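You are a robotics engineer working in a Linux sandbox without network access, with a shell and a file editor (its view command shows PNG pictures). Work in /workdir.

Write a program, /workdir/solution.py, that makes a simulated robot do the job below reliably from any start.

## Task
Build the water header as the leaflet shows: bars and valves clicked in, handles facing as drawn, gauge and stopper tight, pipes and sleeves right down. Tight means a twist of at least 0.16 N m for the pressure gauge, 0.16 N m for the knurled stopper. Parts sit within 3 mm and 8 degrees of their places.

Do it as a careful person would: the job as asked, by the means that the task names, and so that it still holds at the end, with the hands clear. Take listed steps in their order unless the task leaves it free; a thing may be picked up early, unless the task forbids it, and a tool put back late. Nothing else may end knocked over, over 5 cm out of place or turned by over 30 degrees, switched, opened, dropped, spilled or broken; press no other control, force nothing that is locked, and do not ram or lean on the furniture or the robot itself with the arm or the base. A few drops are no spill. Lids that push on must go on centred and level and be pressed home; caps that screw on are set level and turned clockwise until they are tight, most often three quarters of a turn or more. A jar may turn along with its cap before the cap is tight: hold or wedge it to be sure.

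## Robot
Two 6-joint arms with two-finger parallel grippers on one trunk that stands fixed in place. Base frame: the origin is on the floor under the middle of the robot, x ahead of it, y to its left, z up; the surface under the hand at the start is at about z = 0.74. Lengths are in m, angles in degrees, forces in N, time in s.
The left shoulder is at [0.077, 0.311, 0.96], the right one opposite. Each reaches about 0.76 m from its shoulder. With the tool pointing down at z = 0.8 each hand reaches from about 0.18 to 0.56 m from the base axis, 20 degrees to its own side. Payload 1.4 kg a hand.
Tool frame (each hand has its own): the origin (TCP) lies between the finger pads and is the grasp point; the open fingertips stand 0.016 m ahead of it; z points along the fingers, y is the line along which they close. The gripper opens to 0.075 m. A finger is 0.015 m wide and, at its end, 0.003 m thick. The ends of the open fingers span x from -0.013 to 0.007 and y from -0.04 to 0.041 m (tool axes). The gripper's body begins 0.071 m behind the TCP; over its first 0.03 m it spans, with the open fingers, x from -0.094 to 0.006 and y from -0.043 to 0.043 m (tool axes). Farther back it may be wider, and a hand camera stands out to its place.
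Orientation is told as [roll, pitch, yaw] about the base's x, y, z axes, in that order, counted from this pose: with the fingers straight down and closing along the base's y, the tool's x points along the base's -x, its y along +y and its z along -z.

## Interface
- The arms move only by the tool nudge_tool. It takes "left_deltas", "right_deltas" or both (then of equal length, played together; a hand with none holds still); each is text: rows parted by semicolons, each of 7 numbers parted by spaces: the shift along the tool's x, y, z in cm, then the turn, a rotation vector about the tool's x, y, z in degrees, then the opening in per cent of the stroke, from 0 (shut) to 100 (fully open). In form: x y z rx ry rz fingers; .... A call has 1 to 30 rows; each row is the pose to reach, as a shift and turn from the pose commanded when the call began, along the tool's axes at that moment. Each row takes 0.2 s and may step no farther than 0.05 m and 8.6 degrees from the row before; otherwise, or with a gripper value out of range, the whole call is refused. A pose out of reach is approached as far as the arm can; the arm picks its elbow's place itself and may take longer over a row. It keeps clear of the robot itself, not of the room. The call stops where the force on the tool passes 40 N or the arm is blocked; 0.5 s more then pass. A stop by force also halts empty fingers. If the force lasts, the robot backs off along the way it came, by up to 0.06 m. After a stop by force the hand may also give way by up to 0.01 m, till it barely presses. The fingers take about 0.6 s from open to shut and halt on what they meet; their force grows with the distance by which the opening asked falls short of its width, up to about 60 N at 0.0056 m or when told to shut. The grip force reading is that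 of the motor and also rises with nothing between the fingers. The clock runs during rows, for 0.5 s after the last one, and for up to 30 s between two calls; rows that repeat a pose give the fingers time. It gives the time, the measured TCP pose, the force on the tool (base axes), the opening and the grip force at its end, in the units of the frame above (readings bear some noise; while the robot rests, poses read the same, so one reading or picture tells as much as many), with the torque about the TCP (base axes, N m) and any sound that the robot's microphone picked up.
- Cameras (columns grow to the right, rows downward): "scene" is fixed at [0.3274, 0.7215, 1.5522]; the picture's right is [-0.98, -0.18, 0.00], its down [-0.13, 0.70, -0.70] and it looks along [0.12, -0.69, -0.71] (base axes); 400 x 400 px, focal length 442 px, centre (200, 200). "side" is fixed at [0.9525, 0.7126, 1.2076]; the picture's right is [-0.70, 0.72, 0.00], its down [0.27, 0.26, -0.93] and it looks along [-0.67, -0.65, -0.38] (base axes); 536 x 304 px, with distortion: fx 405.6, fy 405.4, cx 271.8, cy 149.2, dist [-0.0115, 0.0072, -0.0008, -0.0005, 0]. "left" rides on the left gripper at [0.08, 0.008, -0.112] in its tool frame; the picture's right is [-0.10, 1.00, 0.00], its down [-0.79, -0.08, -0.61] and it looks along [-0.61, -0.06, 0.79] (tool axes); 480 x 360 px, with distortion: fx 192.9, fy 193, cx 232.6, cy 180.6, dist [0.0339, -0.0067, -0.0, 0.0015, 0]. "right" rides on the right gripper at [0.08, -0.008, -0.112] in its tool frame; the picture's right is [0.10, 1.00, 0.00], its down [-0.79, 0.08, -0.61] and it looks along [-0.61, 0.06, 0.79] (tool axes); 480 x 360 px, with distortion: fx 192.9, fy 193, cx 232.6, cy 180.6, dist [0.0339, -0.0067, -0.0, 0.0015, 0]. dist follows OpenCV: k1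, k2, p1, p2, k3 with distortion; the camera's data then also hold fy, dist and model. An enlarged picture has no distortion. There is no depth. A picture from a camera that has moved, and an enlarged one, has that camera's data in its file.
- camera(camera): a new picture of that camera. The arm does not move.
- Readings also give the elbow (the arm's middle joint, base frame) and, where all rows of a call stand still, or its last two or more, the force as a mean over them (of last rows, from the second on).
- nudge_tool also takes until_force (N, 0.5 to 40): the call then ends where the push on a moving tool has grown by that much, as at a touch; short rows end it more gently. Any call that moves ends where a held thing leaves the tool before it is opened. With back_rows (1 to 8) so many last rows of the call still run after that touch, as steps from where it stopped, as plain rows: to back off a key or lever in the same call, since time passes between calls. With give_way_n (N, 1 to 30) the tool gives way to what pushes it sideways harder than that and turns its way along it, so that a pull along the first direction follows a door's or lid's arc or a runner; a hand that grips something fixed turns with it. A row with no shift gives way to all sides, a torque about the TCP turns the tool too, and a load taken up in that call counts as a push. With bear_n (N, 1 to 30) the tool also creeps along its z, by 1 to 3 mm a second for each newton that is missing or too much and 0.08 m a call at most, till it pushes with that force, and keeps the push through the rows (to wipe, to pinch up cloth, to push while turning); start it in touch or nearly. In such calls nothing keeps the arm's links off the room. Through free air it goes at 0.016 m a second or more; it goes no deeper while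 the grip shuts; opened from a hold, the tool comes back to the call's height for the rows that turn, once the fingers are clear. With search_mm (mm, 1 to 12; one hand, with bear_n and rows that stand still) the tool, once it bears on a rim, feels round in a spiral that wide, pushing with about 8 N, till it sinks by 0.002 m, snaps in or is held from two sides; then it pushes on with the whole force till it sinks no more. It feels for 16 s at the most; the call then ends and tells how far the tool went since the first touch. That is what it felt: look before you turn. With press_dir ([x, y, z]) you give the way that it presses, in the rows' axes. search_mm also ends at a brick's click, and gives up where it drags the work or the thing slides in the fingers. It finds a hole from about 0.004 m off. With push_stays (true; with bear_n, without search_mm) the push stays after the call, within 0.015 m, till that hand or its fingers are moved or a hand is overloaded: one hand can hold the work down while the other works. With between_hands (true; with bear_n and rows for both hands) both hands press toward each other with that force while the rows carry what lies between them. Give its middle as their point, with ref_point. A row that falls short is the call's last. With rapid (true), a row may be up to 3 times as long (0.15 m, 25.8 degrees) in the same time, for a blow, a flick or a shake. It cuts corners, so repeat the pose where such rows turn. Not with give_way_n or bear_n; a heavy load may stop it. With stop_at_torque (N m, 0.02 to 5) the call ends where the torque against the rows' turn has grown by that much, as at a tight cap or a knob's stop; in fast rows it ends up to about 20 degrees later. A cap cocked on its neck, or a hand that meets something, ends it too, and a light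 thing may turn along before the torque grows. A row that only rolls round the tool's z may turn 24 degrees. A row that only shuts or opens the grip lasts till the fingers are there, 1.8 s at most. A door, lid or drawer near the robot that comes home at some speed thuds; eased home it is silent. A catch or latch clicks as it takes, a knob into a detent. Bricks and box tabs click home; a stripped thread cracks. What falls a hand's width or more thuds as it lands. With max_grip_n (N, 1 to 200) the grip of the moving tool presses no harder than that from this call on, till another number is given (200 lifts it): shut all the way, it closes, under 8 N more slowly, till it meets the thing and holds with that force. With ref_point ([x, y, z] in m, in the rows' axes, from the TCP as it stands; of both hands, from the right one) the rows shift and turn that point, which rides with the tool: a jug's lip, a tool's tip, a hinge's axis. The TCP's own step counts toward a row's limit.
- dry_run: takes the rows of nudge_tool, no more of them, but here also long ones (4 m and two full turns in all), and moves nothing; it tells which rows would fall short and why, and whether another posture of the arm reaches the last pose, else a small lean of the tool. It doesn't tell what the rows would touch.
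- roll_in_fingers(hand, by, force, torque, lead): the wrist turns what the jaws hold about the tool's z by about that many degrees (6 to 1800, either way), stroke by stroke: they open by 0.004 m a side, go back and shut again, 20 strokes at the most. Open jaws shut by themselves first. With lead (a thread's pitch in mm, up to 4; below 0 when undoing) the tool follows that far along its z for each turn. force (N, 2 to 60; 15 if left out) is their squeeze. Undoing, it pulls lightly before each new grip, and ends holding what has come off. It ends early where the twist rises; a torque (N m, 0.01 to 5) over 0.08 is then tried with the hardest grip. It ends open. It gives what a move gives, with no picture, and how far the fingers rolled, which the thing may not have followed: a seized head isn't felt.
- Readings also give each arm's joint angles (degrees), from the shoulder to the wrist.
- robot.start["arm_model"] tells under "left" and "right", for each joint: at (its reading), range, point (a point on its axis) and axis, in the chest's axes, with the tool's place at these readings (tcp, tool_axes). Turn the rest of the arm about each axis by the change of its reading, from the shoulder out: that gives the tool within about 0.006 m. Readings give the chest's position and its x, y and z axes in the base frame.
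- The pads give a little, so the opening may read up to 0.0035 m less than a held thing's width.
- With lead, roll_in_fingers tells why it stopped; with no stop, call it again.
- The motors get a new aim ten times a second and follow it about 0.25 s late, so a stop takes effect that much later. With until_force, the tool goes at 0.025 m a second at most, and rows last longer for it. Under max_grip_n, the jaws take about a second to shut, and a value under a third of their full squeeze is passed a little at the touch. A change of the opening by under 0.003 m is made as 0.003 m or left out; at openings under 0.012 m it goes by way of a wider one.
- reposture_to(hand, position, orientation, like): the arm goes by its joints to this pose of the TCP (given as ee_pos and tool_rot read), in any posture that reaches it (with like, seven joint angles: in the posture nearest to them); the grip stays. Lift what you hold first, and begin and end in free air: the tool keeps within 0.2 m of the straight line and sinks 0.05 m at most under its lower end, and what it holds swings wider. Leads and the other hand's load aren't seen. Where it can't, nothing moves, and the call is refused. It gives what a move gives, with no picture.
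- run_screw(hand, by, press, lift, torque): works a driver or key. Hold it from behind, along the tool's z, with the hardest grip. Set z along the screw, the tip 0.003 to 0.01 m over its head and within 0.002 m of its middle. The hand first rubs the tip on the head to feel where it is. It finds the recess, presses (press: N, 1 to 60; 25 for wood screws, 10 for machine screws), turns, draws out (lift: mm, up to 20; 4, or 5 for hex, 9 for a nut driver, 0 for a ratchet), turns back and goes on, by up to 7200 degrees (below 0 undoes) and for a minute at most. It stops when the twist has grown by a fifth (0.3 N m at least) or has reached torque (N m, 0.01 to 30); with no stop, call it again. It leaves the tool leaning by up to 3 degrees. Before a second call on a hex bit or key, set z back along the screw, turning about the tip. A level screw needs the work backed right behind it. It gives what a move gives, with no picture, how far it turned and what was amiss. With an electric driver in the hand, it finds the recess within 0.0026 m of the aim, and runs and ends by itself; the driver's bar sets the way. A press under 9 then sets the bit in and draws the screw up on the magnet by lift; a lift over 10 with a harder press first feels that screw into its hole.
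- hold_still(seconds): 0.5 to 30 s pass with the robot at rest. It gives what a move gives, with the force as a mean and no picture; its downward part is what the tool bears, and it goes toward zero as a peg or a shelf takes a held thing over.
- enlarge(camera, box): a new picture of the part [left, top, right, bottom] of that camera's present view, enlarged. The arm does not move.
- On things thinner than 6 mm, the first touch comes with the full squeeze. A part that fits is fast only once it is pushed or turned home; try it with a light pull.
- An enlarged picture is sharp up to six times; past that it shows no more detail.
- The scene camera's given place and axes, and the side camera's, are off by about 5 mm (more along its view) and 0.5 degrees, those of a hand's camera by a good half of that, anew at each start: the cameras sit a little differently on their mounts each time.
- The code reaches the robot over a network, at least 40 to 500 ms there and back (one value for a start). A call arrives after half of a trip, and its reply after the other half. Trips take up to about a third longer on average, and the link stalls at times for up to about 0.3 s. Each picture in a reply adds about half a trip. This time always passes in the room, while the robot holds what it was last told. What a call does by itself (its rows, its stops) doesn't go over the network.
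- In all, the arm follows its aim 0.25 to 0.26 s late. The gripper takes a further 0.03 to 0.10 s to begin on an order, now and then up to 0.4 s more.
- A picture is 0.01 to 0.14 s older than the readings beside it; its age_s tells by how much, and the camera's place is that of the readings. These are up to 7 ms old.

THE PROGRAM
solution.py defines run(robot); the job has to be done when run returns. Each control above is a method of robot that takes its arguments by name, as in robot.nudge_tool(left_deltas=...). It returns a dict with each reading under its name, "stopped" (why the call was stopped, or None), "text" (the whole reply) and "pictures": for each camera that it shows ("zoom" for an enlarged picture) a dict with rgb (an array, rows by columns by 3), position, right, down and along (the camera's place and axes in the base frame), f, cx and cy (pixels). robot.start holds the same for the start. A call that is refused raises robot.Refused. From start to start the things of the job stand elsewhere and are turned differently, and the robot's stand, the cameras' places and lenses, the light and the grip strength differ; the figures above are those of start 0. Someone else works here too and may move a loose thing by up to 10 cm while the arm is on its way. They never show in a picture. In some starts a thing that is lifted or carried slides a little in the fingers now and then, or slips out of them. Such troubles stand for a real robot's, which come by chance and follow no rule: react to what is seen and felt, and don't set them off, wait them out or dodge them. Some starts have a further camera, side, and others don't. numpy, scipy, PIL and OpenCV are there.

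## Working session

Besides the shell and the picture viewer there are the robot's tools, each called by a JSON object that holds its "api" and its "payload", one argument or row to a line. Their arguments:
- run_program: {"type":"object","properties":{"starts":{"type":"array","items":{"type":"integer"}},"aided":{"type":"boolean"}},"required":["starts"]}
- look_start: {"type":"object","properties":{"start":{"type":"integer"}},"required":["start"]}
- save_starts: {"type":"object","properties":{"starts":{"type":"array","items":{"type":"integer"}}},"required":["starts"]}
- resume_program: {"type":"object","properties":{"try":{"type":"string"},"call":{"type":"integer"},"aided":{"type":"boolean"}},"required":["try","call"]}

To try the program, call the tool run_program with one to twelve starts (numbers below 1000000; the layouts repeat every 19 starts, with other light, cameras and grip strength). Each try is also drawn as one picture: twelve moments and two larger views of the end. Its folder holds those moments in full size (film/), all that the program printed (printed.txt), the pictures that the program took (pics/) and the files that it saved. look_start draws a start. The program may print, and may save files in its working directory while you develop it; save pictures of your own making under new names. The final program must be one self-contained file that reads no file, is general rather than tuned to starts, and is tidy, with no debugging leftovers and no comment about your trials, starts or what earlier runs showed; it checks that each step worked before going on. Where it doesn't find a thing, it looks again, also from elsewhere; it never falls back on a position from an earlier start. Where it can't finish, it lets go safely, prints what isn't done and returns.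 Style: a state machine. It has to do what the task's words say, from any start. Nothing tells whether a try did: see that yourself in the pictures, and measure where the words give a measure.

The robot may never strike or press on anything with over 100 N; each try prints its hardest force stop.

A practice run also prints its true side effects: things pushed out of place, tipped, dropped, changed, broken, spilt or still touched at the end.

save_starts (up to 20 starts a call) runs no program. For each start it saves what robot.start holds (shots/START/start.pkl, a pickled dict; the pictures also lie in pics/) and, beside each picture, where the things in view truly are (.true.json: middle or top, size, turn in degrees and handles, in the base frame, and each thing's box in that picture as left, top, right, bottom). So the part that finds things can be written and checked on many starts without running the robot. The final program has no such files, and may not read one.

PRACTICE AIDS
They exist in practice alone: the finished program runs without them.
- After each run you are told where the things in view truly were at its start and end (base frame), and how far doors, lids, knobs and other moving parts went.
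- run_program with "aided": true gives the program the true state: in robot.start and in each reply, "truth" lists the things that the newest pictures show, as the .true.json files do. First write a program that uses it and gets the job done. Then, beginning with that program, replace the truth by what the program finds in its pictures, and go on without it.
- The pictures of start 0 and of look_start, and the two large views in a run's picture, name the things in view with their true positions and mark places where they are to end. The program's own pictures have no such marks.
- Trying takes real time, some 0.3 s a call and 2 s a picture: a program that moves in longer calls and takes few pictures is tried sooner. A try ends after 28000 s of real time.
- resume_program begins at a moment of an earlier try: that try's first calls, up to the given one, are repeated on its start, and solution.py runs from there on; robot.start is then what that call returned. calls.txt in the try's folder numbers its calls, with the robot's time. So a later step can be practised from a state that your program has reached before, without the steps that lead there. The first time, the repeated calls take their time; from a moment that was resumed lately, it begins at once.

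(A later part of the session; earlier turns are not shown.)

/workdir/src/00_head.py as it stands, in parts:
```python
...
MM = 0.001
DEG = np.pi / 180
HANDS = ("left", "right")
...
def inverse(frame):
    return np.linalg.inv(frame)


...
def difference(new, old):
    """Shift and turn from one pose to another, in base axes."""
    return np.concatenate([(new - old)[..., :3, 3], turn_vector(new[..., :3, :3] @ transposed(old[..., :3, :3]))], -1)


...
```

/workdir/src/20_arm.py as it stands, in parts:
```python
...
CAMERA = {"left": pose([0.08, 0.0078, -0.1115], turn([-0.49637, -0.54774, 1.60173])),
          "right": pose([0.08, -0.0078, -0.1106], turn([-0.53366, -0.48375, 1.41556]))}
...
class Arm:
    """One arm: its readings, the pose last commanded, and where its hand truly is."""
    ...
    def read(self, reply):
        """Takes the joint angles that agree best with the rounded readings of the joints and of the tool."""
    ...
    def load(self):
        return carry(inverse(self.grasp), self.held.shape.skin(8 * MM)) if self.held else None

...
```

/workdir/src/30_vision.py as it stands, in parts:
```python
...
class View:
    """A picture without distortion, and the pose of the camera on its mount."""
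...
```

{"api": "resume_program", "payload": {
  "try": "040_start40",
  "call": 262,
  "aided": true
}}

```text
start 40: the program ran to its end; ended at 352 s after 55 calls; force stops 0; side effects: mf plug is still touched; picture: runs/041_start40/film.png
truly, at the start (base frame, m): blue pipe stub middle [0.605, 0.375, 0.796], turned -108.0 degrees; copper sleeve middle [0.439, -0.449, 0.764], turned -89.0 degrees; blue pipe stub middle [0.589, 0.327, 0.796], turned -108.0 degrees; copper sleeve middle [0.438, -0.399, 0.764], turned -89.0 degrees; blue pipe stub middle [0.574, 0.28, 0.796], turned -108.0 degrees; copper sleeve middle [0.437, -0.349, 0.764], turned -89.0 degrees; red pipe stub middle [0.558, 0.232, 0.796], turned -108.0 degrees; copper sleeve middle [0.435, -0.299, 0.764], turned -89.0 degrees; red pipe stub middle [0.543, 0.184, 0.796], turned -108.0 degrees; copper sleeve middle [0.434, -0.249, 0.764], turned -89.0 degrees; cold water bar middle [0.33, 0.308, 0.763], turned -58.0 degrees; blue handled valve middle [0.542, -0.174, 0.774], turned -162.0 degrees; blue handled valve middle [0.504, -0.297, 0.778], turned -89.0 degrees; blue handled valve middle [0.506, -0.347, 0.778], turned -89.0 degrees; hot water bar middle [0.503, 0.304, 0.777], turned -108.0 degrees; red handled valve middle [0.507, -0.397, 0.778], turned -89.0 degrees
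truly, at the end (base frame, m): blue pipe stub middle [0.605, 0.375, 0.796], turned -108.0 degrees; copper sleeve middle [0.439, -0.449, 0.764], turned -89.0 degrees; blue pipe stub middle [0.589, 0.327, 0.796], turned -108.0 degrees; copper sleeve middle [0.438, -0.399, 0.764], turned -89.0 degrees; blue pipe stub middle [0.574, 0.28, 0.796], turned -108.0 degrees; copper sleeve middle [0.437, -0.349, 0.764], turned -89.0 degrees; red pipe stub middle [0.558, 0.232, 0.796], turned -108.0 degrees; copper sleeve middle [0.435, -0.299, 0.764], turned -89.0 degrees; red pipe stub middle [0.543, 0.184, 0.796], turned -108.0 degrees; copper sleeve middle [0.434, -0.249, 0.764], turned -89.0 degrees; cold water bar middle [0.46, -0.002, 0.783], turned -90.0 degrees; blue handled valve middle [0.542, -0.174, 0.774], turned -162.0 degrees; blue handled valve middle [0.504, -0.297, 0.778], turned -89.0 degrees; blue handled valve middle [0.505, -0.347, 0.778], turned -89.0 degrees; hot water bar middle [0.552, -0.002, 0.803], turned -90.0 degrees; red handled valve middle [0.507, -0.397, 0.778], turned -89.0 degrees
setback: enough
```

```bash
cd /workdir && ./TR 041 262 330 | cut -c1-190; V=1 ./S 041
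```

```text
263 r follo pk                               |mv 33.57 -1.32 -15.02 16.26 -11.48 -23.89 |lag    . -1.2    . -0.7 -0.8 -0.7 right joints allow a turn about the tool's z of: [140.0, -10
266 l follo pk                               |mv -65.81 29.43 34.29 -141.09 -5.11 -4.34 |lag -1.5  0.3  1.0 -1.2 -1.3 -1.4 left joints allow a turn about the tool's z of: [110.0, -110
270 r follo pk                               |mv -0.88  3.74 -3.74  2.04 -1.23 -0.59 |lag -0.3  1.7 -1.9  1.5 -0.9 -0.7 right joints allow a turn about the tool's z of: [140.0, -10
273 r tap   pk    . -0.4 -0.2 -3.7 -0.2 -2.9 |mv  0.07  0.30 -1.01 -0.76  0.04 -1.17 |lag -0.1 -0.5  0.9    . -0.1  0.5 right joints allow a turn about the tool's z of: [140.0, -10
274 r tap   pk    . -0.7  0.1  2.6 -0.2  2.3 |mv  0.03  0.01 -0.02  0.56  0.01  0.44 |lag    . -0.5  0.2  0.2 -0.1    . right joints allow a turn about the tool's z of: [140.0, -10
275 r tap   pk    . -0.7  0.1 -0.1  1.9  3.9 |mv  0.03 -0.02  0.04 -0.03  0.22  1.40 |lag    . -0.5  0.2  0.1    . -0.1 right joints allow a turn about the tool's z of: [140.0, -10
278 r swing pk                               |mv  0.16  2.10 -0.75  0.55     .  0.12 |lag -0.2  1.3  0.9 -0.4 -0.1 -0.1 right joints allow a turn about the tool's z of: [140.0, -10
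281 r follo pk                               |mv -0.13  0.28 -5.48  6.03 -0.07  0.11 |lag  0.1 -2.5 -0.8  0.8    . -0.2 right joints allow a turn about the tool's z of: [140.0, -10
282 r follo pk                               |mv  0.32 -0.19  2.33 -2.37  1.30 -0.02 |lag  0.4 -1.9  1.3 -1.5  0.9    . right joints allow a turn about the tool's z of: [140.0, -10
285 r tap   pk    . -0.7  0.1 -3.8 -3.8 -3.7 |mv -0.08  0.46 -0.21 -1.28 -1.11 -1.31 |lag  0.1 -1.0  0.4  0.4    .    . right joints allow a turn about the tool's z of: [140.0, -10
286 r tap   pk    . -1.0  0.3  1.9 -3.0 -3.7 |mv  0.01 -0.05  0.35  0.10 -0.66 -1.23 |lag    . -0.8  0.1  0.1    . -0.1 right joints allow a turn about the tool's z of: [140.0, -90
287 r tap   pk    . -1.0    . -0.2 -2.2 -3.7 |mv  0.02     .  0.08 -0.01 -0.39 -1.39 |lag    . -0.8    . -0.1  0.1  0.1 right joints allow a turn about the tool's z of: [140.0, -90
288 r tap   pk    . -1.0    . -0.2 -0.1 -2.6 |mv  0.09  0.02 -0.06  0.03  0.04 -0.53 |lag -0.1 -0.8  0.2 -0.1 -0.1 -0.2 right joints allow a turn about the tool's z of: [140.0, -90
291 r tap   pk    . -1.0    . -0.2 -2.5 -3.3 |mv  0.13  0.29  0.19  0.26 -0.44 -0.91 |lag -0.1 -1.1 -0.1 -0.3 -0.1 -0.1 right joints allow a turn about the tool's z of: [140.0, -90
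292 r tap   pk    . -1.3 -0.2 -3.4 -0.1 -2.4 |mv  0.01 -0.04  0.05 -1.44  0.02 -0.63 |lag    . -1.1 -0.1  0.7 -0.1  0.1 right joints allow a turn about the tool's z of: [150.0, -90
293 r tap   pk    . -1.3 -0.2  2.7 -0.1    . |mv -0.01     .  0.04  0.74     .  0.02 |lag    . -1.1 -0.1 -0.1 -0.1    . right joints allow a turn about the tool's z of: [150.0, -90
294 r tap   pk    . -1.3 -0.2 -0.5  2.0  3.8 |mv  0.04  0.02 -0.05  0.05  0.47  1.36 |lag    . -1.1    . -0.4 -0.3 -0.1 right joints allow a turn about the tool's z of: [140.0, -90
297 r swing pk                               |mv  0.02 -3.31  0.39 -0.40 -0.05  0.20 |lag    . -1.2 -0.5  0.1    . -0.2 right joints allow a turn about the tool's z of: [140.0, -90
300 r tap   pk    . -1.3 -0.2 -2.9 -0.1  3.6 |mv  0.02  0.40  0.03 -0.95 -0.03  1.10 |lag    . -1.5 -0.1  0.4    .  0.1 right joints allow a turn about the tool's z of: [140.0, -90
301 r tap   pk    . -1.6 -0.2  2.4 -0.1 -1.5 |mv     .  0.01 -0.03  0.66  0.03 -0.11 |lag    . -1.4    . -0.3 -0.1 -0.1 right joints allow a turn about the tool's z of: [140.0, -90
304 r tap   pk    . -1.6 -0.2 -2.7  1.7  3.8 |mv  0.01  0.24 -0.15 -0.56  0.23  1.39 |lag    . -1.6  0.1    . -0.1 -0.1 right joints allow a turn about the tool's z of: [140.0, -90
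305 r tap   pk    . -1.8    .  2.1 -0.1 -1.5 |mv  0.03  0.10 -0.12  0.67  0.04 -0.10 |lag    . -1.7  0.2 -0.6 -0.1 -0.1 right joints allow a turn about the tool's z of: [140.0, -90
306 r tap   pk    . -1.8  0.1 -0.5 -2.1 -3.9 |mv  0.01 -0.08  0.13 -0.07 -0.20 -1.42 |lag    . -1.6  0.1 -0.3 -0.1  0.1 right joints allow a turn about the tool's z of: [140.0, -90
309 r tap   pk    . -1.8    . -2.5 -0.1  3.2 |mv     .  0.39 -0.91 -0.14 -0.03  1.00 |lag    . -2.0  1.0 -0.4    . -0.1 right joints allow a turn about the tool's z of: [140.0, -90
310 r tap   pk    . -2.1  0.3  2.3 -0.1 -1.7 |mv  0.09 -0.01     .  0.80  0.01 -0.08 |lag -0.1 -1.9  0.4 -0.4 -0.1 -0.1 right joints allow a turn about the tool's z of: [140.0, -90
311 r tap   pk    . -2.1  0.3 -0.6 -2.0 -3.9 |mv  0.07 -0.08  0.12 -0.08 -0.20 -1.53 |lag    . -1.8  0.3 -0.3 -0.1  0.2 right joints allow a turn about the tool's z of: [140.0, -90
314 r swing pk                               |mv -0.10  1.45  0.52 -0.17 -0.02  0.08 |lag  0.1  1.4 -0.3 -0.2    . -0.1 right joints allow a turn about the tool's z of: [140.0, -90
317 r follo pk                               |mv -0.02 -1.68 -4.30  4.88 -0.05  0.17 |lag    . -2.1 -1.4  1.2    . -0.2 right joints allow a turn about the tool's z of: [140.0, -90
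== 041_start40 E@262 t.76 L(-10.06 1.59) L(-4.13 -1.15) L(-.27 .09) v (-.4 .1 d1.0) L(-3.71 -5.96) L(.04 -.96) L(.18 -.92) ^ L(-.14 -.97) L(-.43 -.38) L(-.23 -.84) L(-.37 -.53) v L(-2.03 -1.24)
317 352s r535 *** SETBACK enough
317 352s r535 END done 2 of 19
```

```bash
cd /workdir && cat > tmp/a.py <<'EOF'
exec(open('/workdir/TR').read().split("if __name__")[0])
R=load('041'); 
for a,b in zip(R[2:],R[3:]):
    if b['n']-a['n']>1: print(a['n'],b['n'],'gap',s(b['q0']-a['q1'],2),' then',s(b['q1']-b['q0'],2))
print(R[5]['text'])
EOF
python tmp/a.py; V=2 ./S 041 | cut -c1-100
```

```text
270 273 gap -0.10 -0.44  0.95 -0.59 -0.01 -0.15  then  0.07  0.30 -1.01 -0.76  0.04 -1.17
275 278 gap -0.03 -0.33  0.79 -0.59  0.03 -0.14  then  0.16  2.10 -0.75  0.55     .  0.12
278 281 gap -0.08 -0.35  0.85 -0.58  0.01 -0.12  then -0.13  0.28 -5.48  6.03 -0.07  0.11
282 285 gap -0.07 -0.47  0.99 -0.62  0.12 -0.13  then -0.08  0.46 -0.21 -1.28 -1.11 -1.31
288 291 gap -0.09 -0.39  0.90 -0.57  0.01 -0.14  then  0.13  0.29  0.19  0.26 -0.44 -0.91
294 297 gap -0.09 -0.36  0.87 -0.57 -0.04 -0.19  then  0.02 -3.31  0.39 -0.40 -0.05  0.20
297 300 gap -0.07 -0.45  0.95 -0.54  0.04 -0.17  then  0.02  0.40  0.03 -0.95 -0.03  1.10
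301 304 gap -0.05 -0.34  0.78 -0.51     . -0.12  then  0.01  0.24 -0.15 -0.56  0.23  1.39
306 309 gap -0.09 -0.40  0.90 -0.58     . -0.16  then     .  0.39 -0.91 -0.14 -0.03  1.00
311 314 gap -0.09 -0.41  0.96 -0.62 -0.02 -0.16  then -0.10  1.45  0.52 -0.17 -0.02  0.08
314 317 gap -0.09 -0.33  0.87 -0.60  0.02 -0.16  then -0.02 -1.68 -4.30  4.88 -0.05  0.17
['time_s: 324.9', "right joints allow a turn about the tool's z of: [140.0, -100.0]"]
== 041_start40 E@262
  265 track stopper sup .76 seen 114 in hand [-1.4 -1. -1.2] mm [ 1.6 .3 -.7] deg
  269 s.73/.70 (-4.4 4.6 d-28.3 r.0 -2.3 -.0) L-10.06 1.59
  272 s.61/.67 (-1.2 .3 d-13.4 r.8 -.9 .0) L-4.13 -1.15
  277 s.67/.71 (2.9 1.7 d-15.1 r.9 -1.7 .0) L-.27 .09 v
  280 s.58/.63 (-.4 .1 d1.0 r1.2 .4 -.0)
  284 s.63/.68 (-1.6 -4.9 d-9.2 r-.5 .7 .0) L-3.71 -5.96
  290 s.59/.70 (1.4 -.3 d-5.9 r.3 -.6 .0) L.04 -.96
  296 s.61/.69 (.7 -.7 d-2.1 r.0 -.9 -.0) L.18 -.92 ^
  299 s.69/.69 (5.9 2.1 d-29.7 r1.2 -3.8 .0) L-.14 -.97
  303 s.72/.69 (4.9 2.3 d-25.6 r1.1 -3.3 .0) L-.43 -.38
  308 s.73/.69 (4.7 1.6 d-23.3 r.7 -3.2 .0) L-.23 -.84
  313 s.74/.69 (4.6 2.0 d-23.6 r.5 -3.4 .0) L-.37 -.53 v
  316 s.52/.71 (-.3 -.4 d-7.5 r.5 -1.8 -.0) L-2.03 -1.24
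317 352s r535 *** SETBACK enough
317 352s r535 END done 2 of 19
```

```bash
cd /workdir && cat > tmp/a.py <<'EOF'
exec(open('/workdir/dev.py').read())
for n in list(range(0,19,3))+[17,2]:
    st=pickle.load(open('/workdir/shots/%d/start.pkl'%n,'rb')); o=''
    for h in HANDS:
        a=Arm(h,st); v=View(st['pictures'][h]); d=difference(inverse(a.reading)@v.frame,CAMERA[h]); o+=' %s %s f%.0f'%((d[:3]/MM).round(1),(d[3:]/DEG).round(2),v.f)
    print(n,o)
EOF
python tmp/a.py
```

```text
0  [-0.4  0.2  0.1] [0.01 0.09 0.09] f193 [ 0.2  0.4 -0. ] [0.06 0.04 0.05] f193
3  [-0.7 -0.   0. ] [-0.01  0.06 -0.03] f193 [-0.1  0.4 -0.3] [-0.07  0.04 -0.02] f193
6  [ 0.   0.5 -0. ] [0.   0.06 0.04] f193 [ 0.7 -0.2 -0.1] [-0.03  0.07  0.09] f193
9  [-0.6 -0.2 -0. ] [-0.02  0.04 -0.03] f193 [-0.6  0.3 -0.1] [-0.03  0.03 -0.06] f193
12  [ 0.5 -0.3  0.1] [-0.08  0.07 -0.06] f193 [-0.1 -0.7  0.1] [-0.07  0.08 -0.02] f193
15  [-0.2  0.3 -0.3] [-0.03 -0.01  0.02] f193 [ 0.4  0.4 -0. ] [ 0.02  0.   -0.03] f193
18  [-0.8  0.2 -0. ] [0.04 0.09 0.11] f193 [-0.5  0.8  0.6] [0.05 0.06 0.12] f193
17  [-0.5  0.2  0. ] [-0.03 -0.04  0.04] f193 [-0.2  0.4  0.1] [ 0.01 -0.07  0.06] f193
2  [-0.2 -0.6 -0.1] [-0.05 -0.08  0.04] f193 [-0.6 -0.2  0.2] [-0.02 -0.09  0.04] f193
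```

```bash
cd /workdir && wc -l src/*.py && ls runs | tail -8
```

```text
   127 src/00_head.py
   264 src/10_solids.py
    80 src/15_shapes.py
   309 src/20_arm.py
    40 src/25_colours.py
   304 src/30_vision.py
   207 src/35_finder.py
    73 src/40_plan.py
   310 src/42_kinds.py
   241 src/45_cell.py
   148 src/50_chart.py
   276 src/60_skills.py
   230 src/70_job.py
  2609 total
037_start2
038_start2
039_start2
040_start40
040_start41
040_start46
040_start93
041_start40
```

```bash
cd /workdir && cat src/00_head.py src/20_arm.py
```

```text
"""Builds the water header of the leaflet with two arms and their hand cameras.

Every thing on the bench has a simple solid model. The models are fitted to the
edges in the pictures, which tells where the parts, the board and the hands
truly are. A state machine then takes the parts through the leaflet's steps.
"""
from contextlib import contextmanager, suppress
from copy import copy
from dataclasses import dataclass, replace
from enum import Enum
from functools import cached_property
from itertools import chain, combinations, product, zip_longest

import numpy as np
import cv2
from scipy.spatial import ConvexHull
from scipy.spatial.transform import Rotation

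MM = 0.001
DEG = np.pi / 180
HANDS = ("left", "right")
X, Y, Z = np.eye(3)
BENCH_Z = 0.74
RNG = np.random.default_rng(0)


# ---------------------------------------------------------------- poses

def norm(v):
    return np.sqrt((np.asarray(v) ** 2).sum(-1))


def unit(v):
    return np.asarray(v) / np.maximum(norm(v), 1e-12)[..., None]


def turn(vector):
    """Rotation matrices of rotation vectors."""
    angle = norm(vector)[..., None, None]
    skew = np.cross(np.eye(3), unit(vector)[..., None, :])
    return np.eye(3) + np.sin(angle) * skew + (1 - np.cos(angle)) * skew @ skew


def turn_vector(matrix):
    return Rotation.from_matrix(matrix.reshape(-1, 3, 3)).as_rotvec().reshape(matrix.shape[:-1])


def transposed(matrix):
    return np.swapaxes(matrix, -1, -2)


def turn_onto(a, b):
    """The shortest rotation that takes direction a to direction b."""
    axis = np.cross(a, b)
    return turn(unit(axis) * np.arctan2(norm(axis), (a * b).sum(-1))[..., None])


def angle_between(a, b):
    return np.arctan2(norm(np.cross(a, b)), (a * b).sum(-1))


def wrap(angle):
    return (angle + np.pi) % (2 * np.pi) - np.pi


def pose(place=(0, 0, 0), axes=np.eye(3)):
    place, axes = np.asarray(place, float), np.asarray(axes)
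    out = np.zeros(np.broadcast_shapes(place.shape[:-1], axes.shape[:-2]) + (4, 4))
    out[..., :3, :3], out[..., :3, 3], out[..., 3, 3] = axes, place, 1
    return out


def spun(angle):
    return pose(axes=turn(np.multiply.outer(angle, Z)))


def inverse(frame):
    return np.linalg.inv(frame)


def carry(frame, points):
    """Points given in a frame, told in that frame's parent."""
    points = np.asarray(points, float)
    if points.ndim == 1:
        return frame[..., :3, :3] @ points + frame[..., :3, 3]
    return points @ transposed(frame[..., :3, :3]) + frame[..., None, :3, 3]


def shifted(frame, shift):
    return pose(shift) @ frame


def twist_about(twist, centre):
    """The motion that turns by twist[3:] about a centre and shifts by twist[:3]."""
    axes = turn(twist[..., 3:])
    return pose(centre + twist[..., :3] - (axes @ centre[..., None])[..., 0], axes)


def turned(frame, vector, centre):
    vector = np.asarray(vector, float)
    return twist_about(np.concatenate([0 * vector, vector], -1), centre) @ frame


def difference(new, old):
    """Shift and turn from one pose to another, in base axes."""
    return np.concatenate([(new - old)[..., :3, 3], turn_vector(new[..., :3, :3] @ transposed(old[..., :3, :3]))], -1)


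def blend(a, b, share):
    step = difference(b, a) * np.asarray(share)[..., None]
    return pose(a[:3, 3] + step[..., :3], turn(step[..., 3:]) @ a[:3, :3])


def twist_pose(twist):
    return pose(twist[..., :3], turn(twist[..., 3:]))


def doubt(across, up, lean, spin):
    """Covariance of a pose from its spreads in mm and degrees."""
    return np.diag(np.r_[np.array([across, across, up]) * MM, np.array([lean, lean, spin]) * DEG] ** 2)


def turned_doubt(cov, axes):
    both = np.kron(np.eye(2), axes)
    return both @ cov @ both.T


# ---------------------------------------------------------------- arms

SHOULDER = {"left": np.array([0.06, 0.3, 0.96]), "right": np.array([0.06, -0.3, 0.96])}
LENGTHS, OUTSET, BEND = np.array([0.264, 0.25224, 0.074]), 0.02, np.arctan2(0.06, 0.245)
WRIST_TO_TCP = np.array([0.044, 0, 0.1663])
LOWEST, HIGHEST = np.array([[-148, -88, 22, -88, -88, -118], [148, 118, 175, 88, 88, 118]]) * DEG
DRAG = np.array([0.42, 1.4, 0.8, 0.9, 0.78, 0.72]) * DEG
STICKING = np.array([0.45, 2.5, 1.6, 1.35, 1.0, 1.0]) * DEG
TAP_GAIN = np.array([1.0, 1.0, 0.8, 1.4, 2.3, 2.3])
TAP_SCATTER = np.array([0.12, 0.2, 0.4, 0.14, 0.09, 0.12]) * DEG
STIFFNESS = np.array([80.0, 80, 80, 10, 10, 10])
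DOWN = np.diag([-1.0, 1, -1])
STROKE = 0.075
CAMERA = {"left": pose([0.08, 0.0078, -0.1115], turn([-0.49637, -0.54774, 1.60173])),
          "right": pose([0.08, -0.0078, -0.1106], turn([-0.53366, -0.48375, 1.41556]))}


def link_slopes(q):
    return np.cumsum(q[..., 1:4], -1) - [0, BEND, 0]


def link_frames(hand, q):
    """Frames of the upper arm, the forearm, the wrist and the tool for joint angles q."""
    swing, slopes = turn(q[..., :1] * Z), link_slopes(q)
    upper, fore, wrist = (swing @ turn(slopes[..., i, None] * Y) for i in range(3))
    shoulder = SHOULDER[hand] + OUTSET * swing[..., 0]
    elbow = shoulder + LENGTHS[0] * upper[..., 2]
    centre = elbow + LENGTHS[1] * fore[..., 2] + LENGTHS[2] * wrist[..., 2]
    tool = wrist @ turn(q[..., 4:5] * X) @ turn(q[..., 5:] * Z)
    return pose(shoulder, upper), pose(elbow, fore), pose(centre, wrist), pose(centre + tool @ WRIST_TO_TCP, tool)


def tool_frame(hand, q):
    return link_frames(hand, q)[3]


def joint_angles(hand, frames):
    """Joint angles for tool frames; a frame out of reach gets a straight elbow, which is past its limit."""
    axes = frames[..., :3, :3]
    centre = frames[..., :3, 3] - axes @ WRIST_TO_TCP - SHOULDER[hand]
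    swing = np.arctan2(centre[..., 1], centre[..., 0])
    axes = turn(-swing[..., None] * Z) @ axes
    pitch = np.arctan2(axes[..., 0, 2], axes[..., 2, 2]) % (2 * np.pi)
    out = norm(centre[..., :2]) - OUTSET - LENGTHS[2] * np.sin(pitch)
    up = centre[..., 2] - LENGTHS[2] * np.cos(pitch)
    upper, fore = LENGTHS[:2]
    elbow = np.arccos(np.clip((out ** 2 + up ** 2 - upper ** 2 - fore ** 2) / (2 * upper * fore), -1, 1))
    lift = np.arctan2(out, up) - np.arctan2(fore * np.sin(elbow), upper + fore * np.cos(elbow))
    return np.stack([swing, lift, elbow + BEND, pitch - lift - elbow - BEND,
                     np.arcsin(np.clip(-axes[..., 1, 2], -1, 1)), np.arctan2(axes[..., 1, 0], axes[..., 1, 1])], -1)


def slack(q):
    """How far the joints are from their nearest limit."""
    return np.minimum(q - LOWEST, HIGHEST - q).min(-1)


def leaning(place, azimuth, tilt):
    """A tool frame whose fingers lean from straight down by tilt, towards an azimuth."""
    return pose(place, turn(np.multiply.outer(azimuth, Z)) @ turn(np.multiply.outer(-tilt, Y)) @ DOWN)


class Calibration:
    """A Kalman filter for how the true hand differs from the motors' readings.

    Its state: a twist of the arm's base; the joints' offsets, slopes and play; the links' sag;
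    a twist at the tool, and a second one there that fades as the arm moves on.
    """

    SPREAD = np.r_[np.array([11, 11, 2]) * MM, np.array([0.3, 0.3, 1]) * DEG, [2 * DEG] * 6, [0.5 * DEG] * 9, [0.03 * DEG] * 6,
                   [1.5 * MM] * 3, [0.3 * DEG] * 3, [1.4 * MM] * 3, [0.3 * DEG] * 3]
    MIDDLE = np.array([0, 30, 80, 30, 0, 0]) * DEG

    def __init__(self, hand):
        self.hand, self.state, self.cov = hand, 0 * self.SPREAD, np.diag(self.SPREAD ** 2)
        self.state[21], self.flank = 0.07 * DEG, np.zeros(6)
        tips = self.slope(self.MIDDLE + [0, 0, 0, 40 * DEG, 0, 0], np.zeros(3))[:3]
        self.cov -= self.cov @ tips.T @ np.linalg.solve(tips @ self.cov @ tips.T + (7 * MM) ** 2 * np.eye(3), tips @ self.cov)

    def errors(self, q, state):
        out = state[..., 6:12] + state[..., 12:18] * (q - self.MIDDLE) - state[..., 21:27] * self.flank
        out[..., 1:4] += state[..., 18:21] * (np.sin(link_slopes(q)) - 0.5)
        return out

    def ends(self, state):
        return twist_about(state[..., :6], SHOULDER[self.hand]), twist_pose(state[..., 27:33] + state[..., 33:])

    def frame(self, q, state=None):
        state = self.state if state is None else state
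        base, tool = self.ends(state)
        return base @ tool_frame(self.hand, q + self.errors(q, state)) @ tool

    def joints(self, frames):
        """The readings at which the hand truly is at these frames."""
        base, tool = self.ends(self.state)
        true = joint_angles(self.hand, inverse(base) @ frames @ inverse(tool))
        q = true - self.errors(true - self.state[6:12], self.state)
        q[..., 2] = np.where(true[..., 2] < BEND + 6 * DEG, 0, q[..., 2])
        return q

    def slope(self, q, point=PALM.middle):
        """How the hand's turn and a point on it change with the state."""
        moved = self.frame(q, self.state + 1e-5 * np.eye(len(self.state)))
        out = difference(moved, self.frame(q)).T / 1e-5
        out[:3] += np.cross(out[3:].T, self.frame(q)[:3, :3] @ point).T
        return out

    def doubt(self, q):
        slope = self.slope(q)
        return slope @ self.cov @ slope.T

    def advance(self, step):
        """Follows a step of the joints."""
        self.flank = np.clip(self.flank + step / (0.08 * DEG), -1, 1)
        keep = np.r_[np.ones(33), [np.exp(-abs(step).max() / (25 * DEG))] * 6]
        self.state = self.state * keep
        self.cov = self.cov * np.outer(keep, keep) + np.diag((1 - keep ** 2) * self.SPREAD ** 2)

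    def loosen(self, share):
        self.cov[33:, 33:] += np.diag((share * self.SPREAD[33:]) ** 2)

    def learn(self, q, twist, cov):
        """Takes in a fit that moved the palm by a twist and left this covariance."""
        before = self.doubt(q)
        gain = self.cov @ self.slope(q).T @ np.linalg.inv(before)
        self.state = self.state + gain @ twist
        self.cov = self.cov - 0.97 * gain @ (before - cov) @ gain.T


def probe_points():
    """Rows of point and radius that stand for the palm, and for the links in their own frames."""
    palm = PALM.solids[0].skin(11 * MM)
    motor = [(-0.044, 0, z, 0.036) for z in (-0.105, -0.135, -0.165)]
    bracket = [(x, 0, -0.122, 0.014) for x in (0, 0.02, 0.04, 0.06)] + [(0.085, 0, -0.123, 0.024)]
    links = [[(0, 0, z, 0.045) for z in np.linspace(0.1, 0.26, 3)], [(0, 0, z, 0.045) for z in np.linspace(0, 0.25, 6)],
             [(-0.04, 0, 0, 0.04), (-0.07, 0, 0, 0.04), (-0.04, 0, -0.05, 0.04)]]
    return [np.array(rows) for rows in links] + [np.vstack([np.c_[palm, [4 * MM] * len(palm)], motor, bracket])]


def finger_points():
    tip, rest = (np.vstack([s.skin(step * MM) for s in solids])
                 for solids, step in ((FINGERS[1].solids[:1], 5), (FINGERS[1].solids[1:], 10)))
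    points = np.vstack([tip, rest])
    return np.c_[points, np.clip(-0.05 * points[:, 2], 0, 3 * MM)]


PROBES, FINGER_PROBES = probe_points(), finger_points()


def hand_probes(opening):
    """Rows of point and radius that stand for a hand with its fingers at an opening."""
    return np.vstack([PROBES[3]] + [(FINGER_PROBES + [0, opening / 2, 0, 0]) * [1, side, 1, 1] for side in (-1, 1)])


class Arm:
    """One arm: its readings, the pose last commanded, and where its hand truly is."""

    def __init__(self, hand, reply):
        self.hand, self.model, self.camera, self.tint = hand, Calibration(hand), CAMERA[hand], np.zeros(3)
        self.palm = Body("palm", PALM, pose(), doubt(1, 1, 1, 1))
        self.fingers = [Body("finger", FINGERS[side], pose(), holder=self.palm) for side in (-1, 1)]
        self.limbs = [Body("limb", shape, pose()) for shape in LINKS + [WRIST_MOTOR, CAMERA_BOX]]
        self.held, self.grasp, self.weight, self.q, self.lens = None, None, 0.0, None, None
        self.lag, self.sticking, self.way = np.array([-DRAG, DRAG]), np.array([STICKING] * 2), np.zeros(6)
        self.read(reply)
        self.sent, self.astray, self.opening = self.reading, True, self.width

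    @property
    def frame(self):
        return self.palm.frame

    @property
    def eye(self):
        return carry(self.frame, self.camera[:3, 3])

    @property
    def bodies(self):
        return [self.palm] + self.fingers + self.limbs

    def read(self, reply):
        """Takes the joint angles that agree best with the rounded readings of the joints and of the tool."""
        angles, place, euler, self.width, self.force, self.torque = (
            np.array(reply[self.hand + "_" + name])
            for name in ("joint angles", "ee_pos", "tool_rot", "gripper_width", "ft_force", "torque"))
        side = -1 if self.hand == "left" else 1
        q = (np.delete(angles, 2) - [0, 0, 0, 0, 90, 0]) * [side, 1, 1, 1, side, side] * DEG
        told = pose(place, Rotation.from_euler("xyz", euler, degrees=True).as_matrix() @ DOWN)
        frame, weights = tool_frame(self.hand, q), np.array([9, 9, 9, 1, 1, 1])
        slope = difference(tool_frame(self.hand, q + 1e-5 * np.eye(6)), frame) / 1e-5 * weights
        self.take(q + np.linalg.solve(slope @ slope.T + np.eye(6), slope @ (difference(told, frame) * weights)))

    def take(self, q):
        if self.q is not None:
            self.model.advance(q - self.q)
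        self.reading, self.q = tool_frame(self.hand, q), q
        self.arrange(self.model.frame(q))

    def arrange(self, frame):
        """Puts the hand at a frame, with all that rides on it."""
        self.palm.frame = frame
        gap = self.width + (2 * MM if self.held else 0)
        for side, finger in zip((-1, 1), self.fingers):
            finger.frame = frame @ pose(side * gap / 2 * Y)
        for limb, place in zip(self.limbs, link_frames(self.hand, joint_angles(self.hand, frame))):
            limb.frame = place
        if self.held:
            self.held.put(frame @ inverse(self.grasp))

    def hold(self, part):
        self.held, part.holder, self.grasp = part, self.palm, inverse(part.frame) @ self.frame

    def let_go(self):
        if self.held:
            self.held.holder = None
        self.held, self.weight = None, 0.0

    def probes(self, frames, opening, load=None):
        """Points and radii that stand for the arm at these tool frames, with a load given in tool axes."""
        hand = np.vstack([hand_probes(opening)] + ([] if load is None else [np.c_[load, 0 * load[:, 0]]]))
        groups = zip(link_frames(self.hand, joint_angles(self.hand, frames))[:3] + (frames,), PROBES[:3] + [hand])
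        points, radii = zip(*((carry(frame, rows[:, :3]), rows[:, 3]) for frame, rows in groups))
        return np.concatenate(points, -2), np.concatenate(radii)

    def load(self):
        return carry(inverse(self.grasp), self.held.shape.skin(8 * MM)) if self.held else None

    def levers(self, q, point):
        """How far a point, given in tool axes, moves for each joint's turn."""
        q = q[..., None, :]
        return (carry(self.model.frame(q + 1e-5 * np.eye(6)), point) - carry(self.model.frame(q), point)) / 1e-5

    def strain(self, q, force, point):
        """How far the soft joints' aims must lie beyond them for the hand to push with a force at a point."""
        return self.levers(q, point) @ force / STIFFNESS

    def droop(self, q):
        """The strain that bears the load's weight."""
        if not self.held:
            return 0 * q
        return self.strain(q, self.weight * Z, carry(inverse(self.grasp), self.held.shape.centroid))

    def aims(self, path):
        """Joint aims that make the dragging joints follow a path of readings."""
        way, out, last = np.zeros(6), [], self.q
        for q in path:
            moving = abs(q - last) > 0.06 * DEG
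            way, last = np.where(moving, np.sign(q - last), way), np.where(moving, q, last)
            out.append(q + self.lag.mean(0) + way * (self.lag[1] - self.lag[0]) / 2)
        self.way = way
        return np.array(out) + self.droop(path)

    def learn_lag(self, aim, start):
        """After a free move: keeps how far each joint that moved has stayed behind its aim."""
        lag = aim - self.q - self.droop(self.q)
        for joint in np.nonzero((self.q - start) * self.way > 0.25 * DEG)[0]:
            way, drag = self.way[joint], DRAG[joint]
            side = int(way > 0)
            seen = np.clip(lag[joint], (way - 0.8) * drag, (way + 0.8) * drag)
            self.lag[side, joint] += 0.4 * (seen - self.lag[side, joint])

    def rest(self):
        """The aims that leave each joint midway between the two ends of its friction."""
        return self.q + self.lag.mean(0) + self.droop(self.q)

    def miss(self, spot, target, sinking):
        """How far a frame that rides on the tool is off a target, and what each joint does about it.

        With sinking, both hold for the moment when the shoulder alone has lowered it to the target's level.
        """
        q = self.q.copy()
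        for _ in range(3 if sinking else 1):
            frame = self.model.frame(q) @ spot
            slope = difference(self.model.frame(q + 1e-5 * np.eye(6)) @ spot, frame) / 1e-5
            error = difference(target, frame)
            q[1] += error[2] / slope[1, 2]
        if sinking:
            slope = slope - np.outer(slope[:, 2] / slope[1, 2], slope[1])
        return error, slope, q[1] - self.q[1]

    def correction(self, error, slope, joints):
        """The steps of those few joints that best undo an error, given how roughly each one steps."""
        best, least = None, np.inf
        for count in range(1, len(joints) + 1):
            for chosen in map(list, combinations(joints, count)):
                some = slope[chosen]
                step = np.linalg.solve(some @ some.T + 1e-5 * np.eye(count), some @ error)
                cost = norm(error - step @ some) ** 2 + 0.12 * ((TAP_SCATTER[chosen] * norm(some)) ** 2).sum()
                if cost < least:
                    best, least = step @ np.eye(6)[chosen], cost
        return best / max(1, abs(best).max() / (1.3 * DEG))

    def rows(self, poses):
        """The text of rows for commanded poses."""
        steps = inverse(self.sent) @ poses
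        numbers = np.c_[100 * steps[:, :3, 3], turn_vector(steps[:, :3, :3]) / DEG,
                        np.full(len(steps), np.clip(100 * self.opening / STROKE, 0, 100))]
        return ";".join(" ".join("%.3f" % n for n in row) for row in numbers)

    def paced(self, poses):
        """The same poses, with more put between wherever a step is too long for a row."""
        out, last = [], self.sent
        for frame in poses:
            step = difference(frame, last)
            count = int(max(norm(step[:3]) / 0.048, norm(step[3:]) / (8.2 * DEG))) + 1
            out.extend(blend(last, frame, np.arange(1, count + 1) / count))
            last = frame
        return np.array(out)
```

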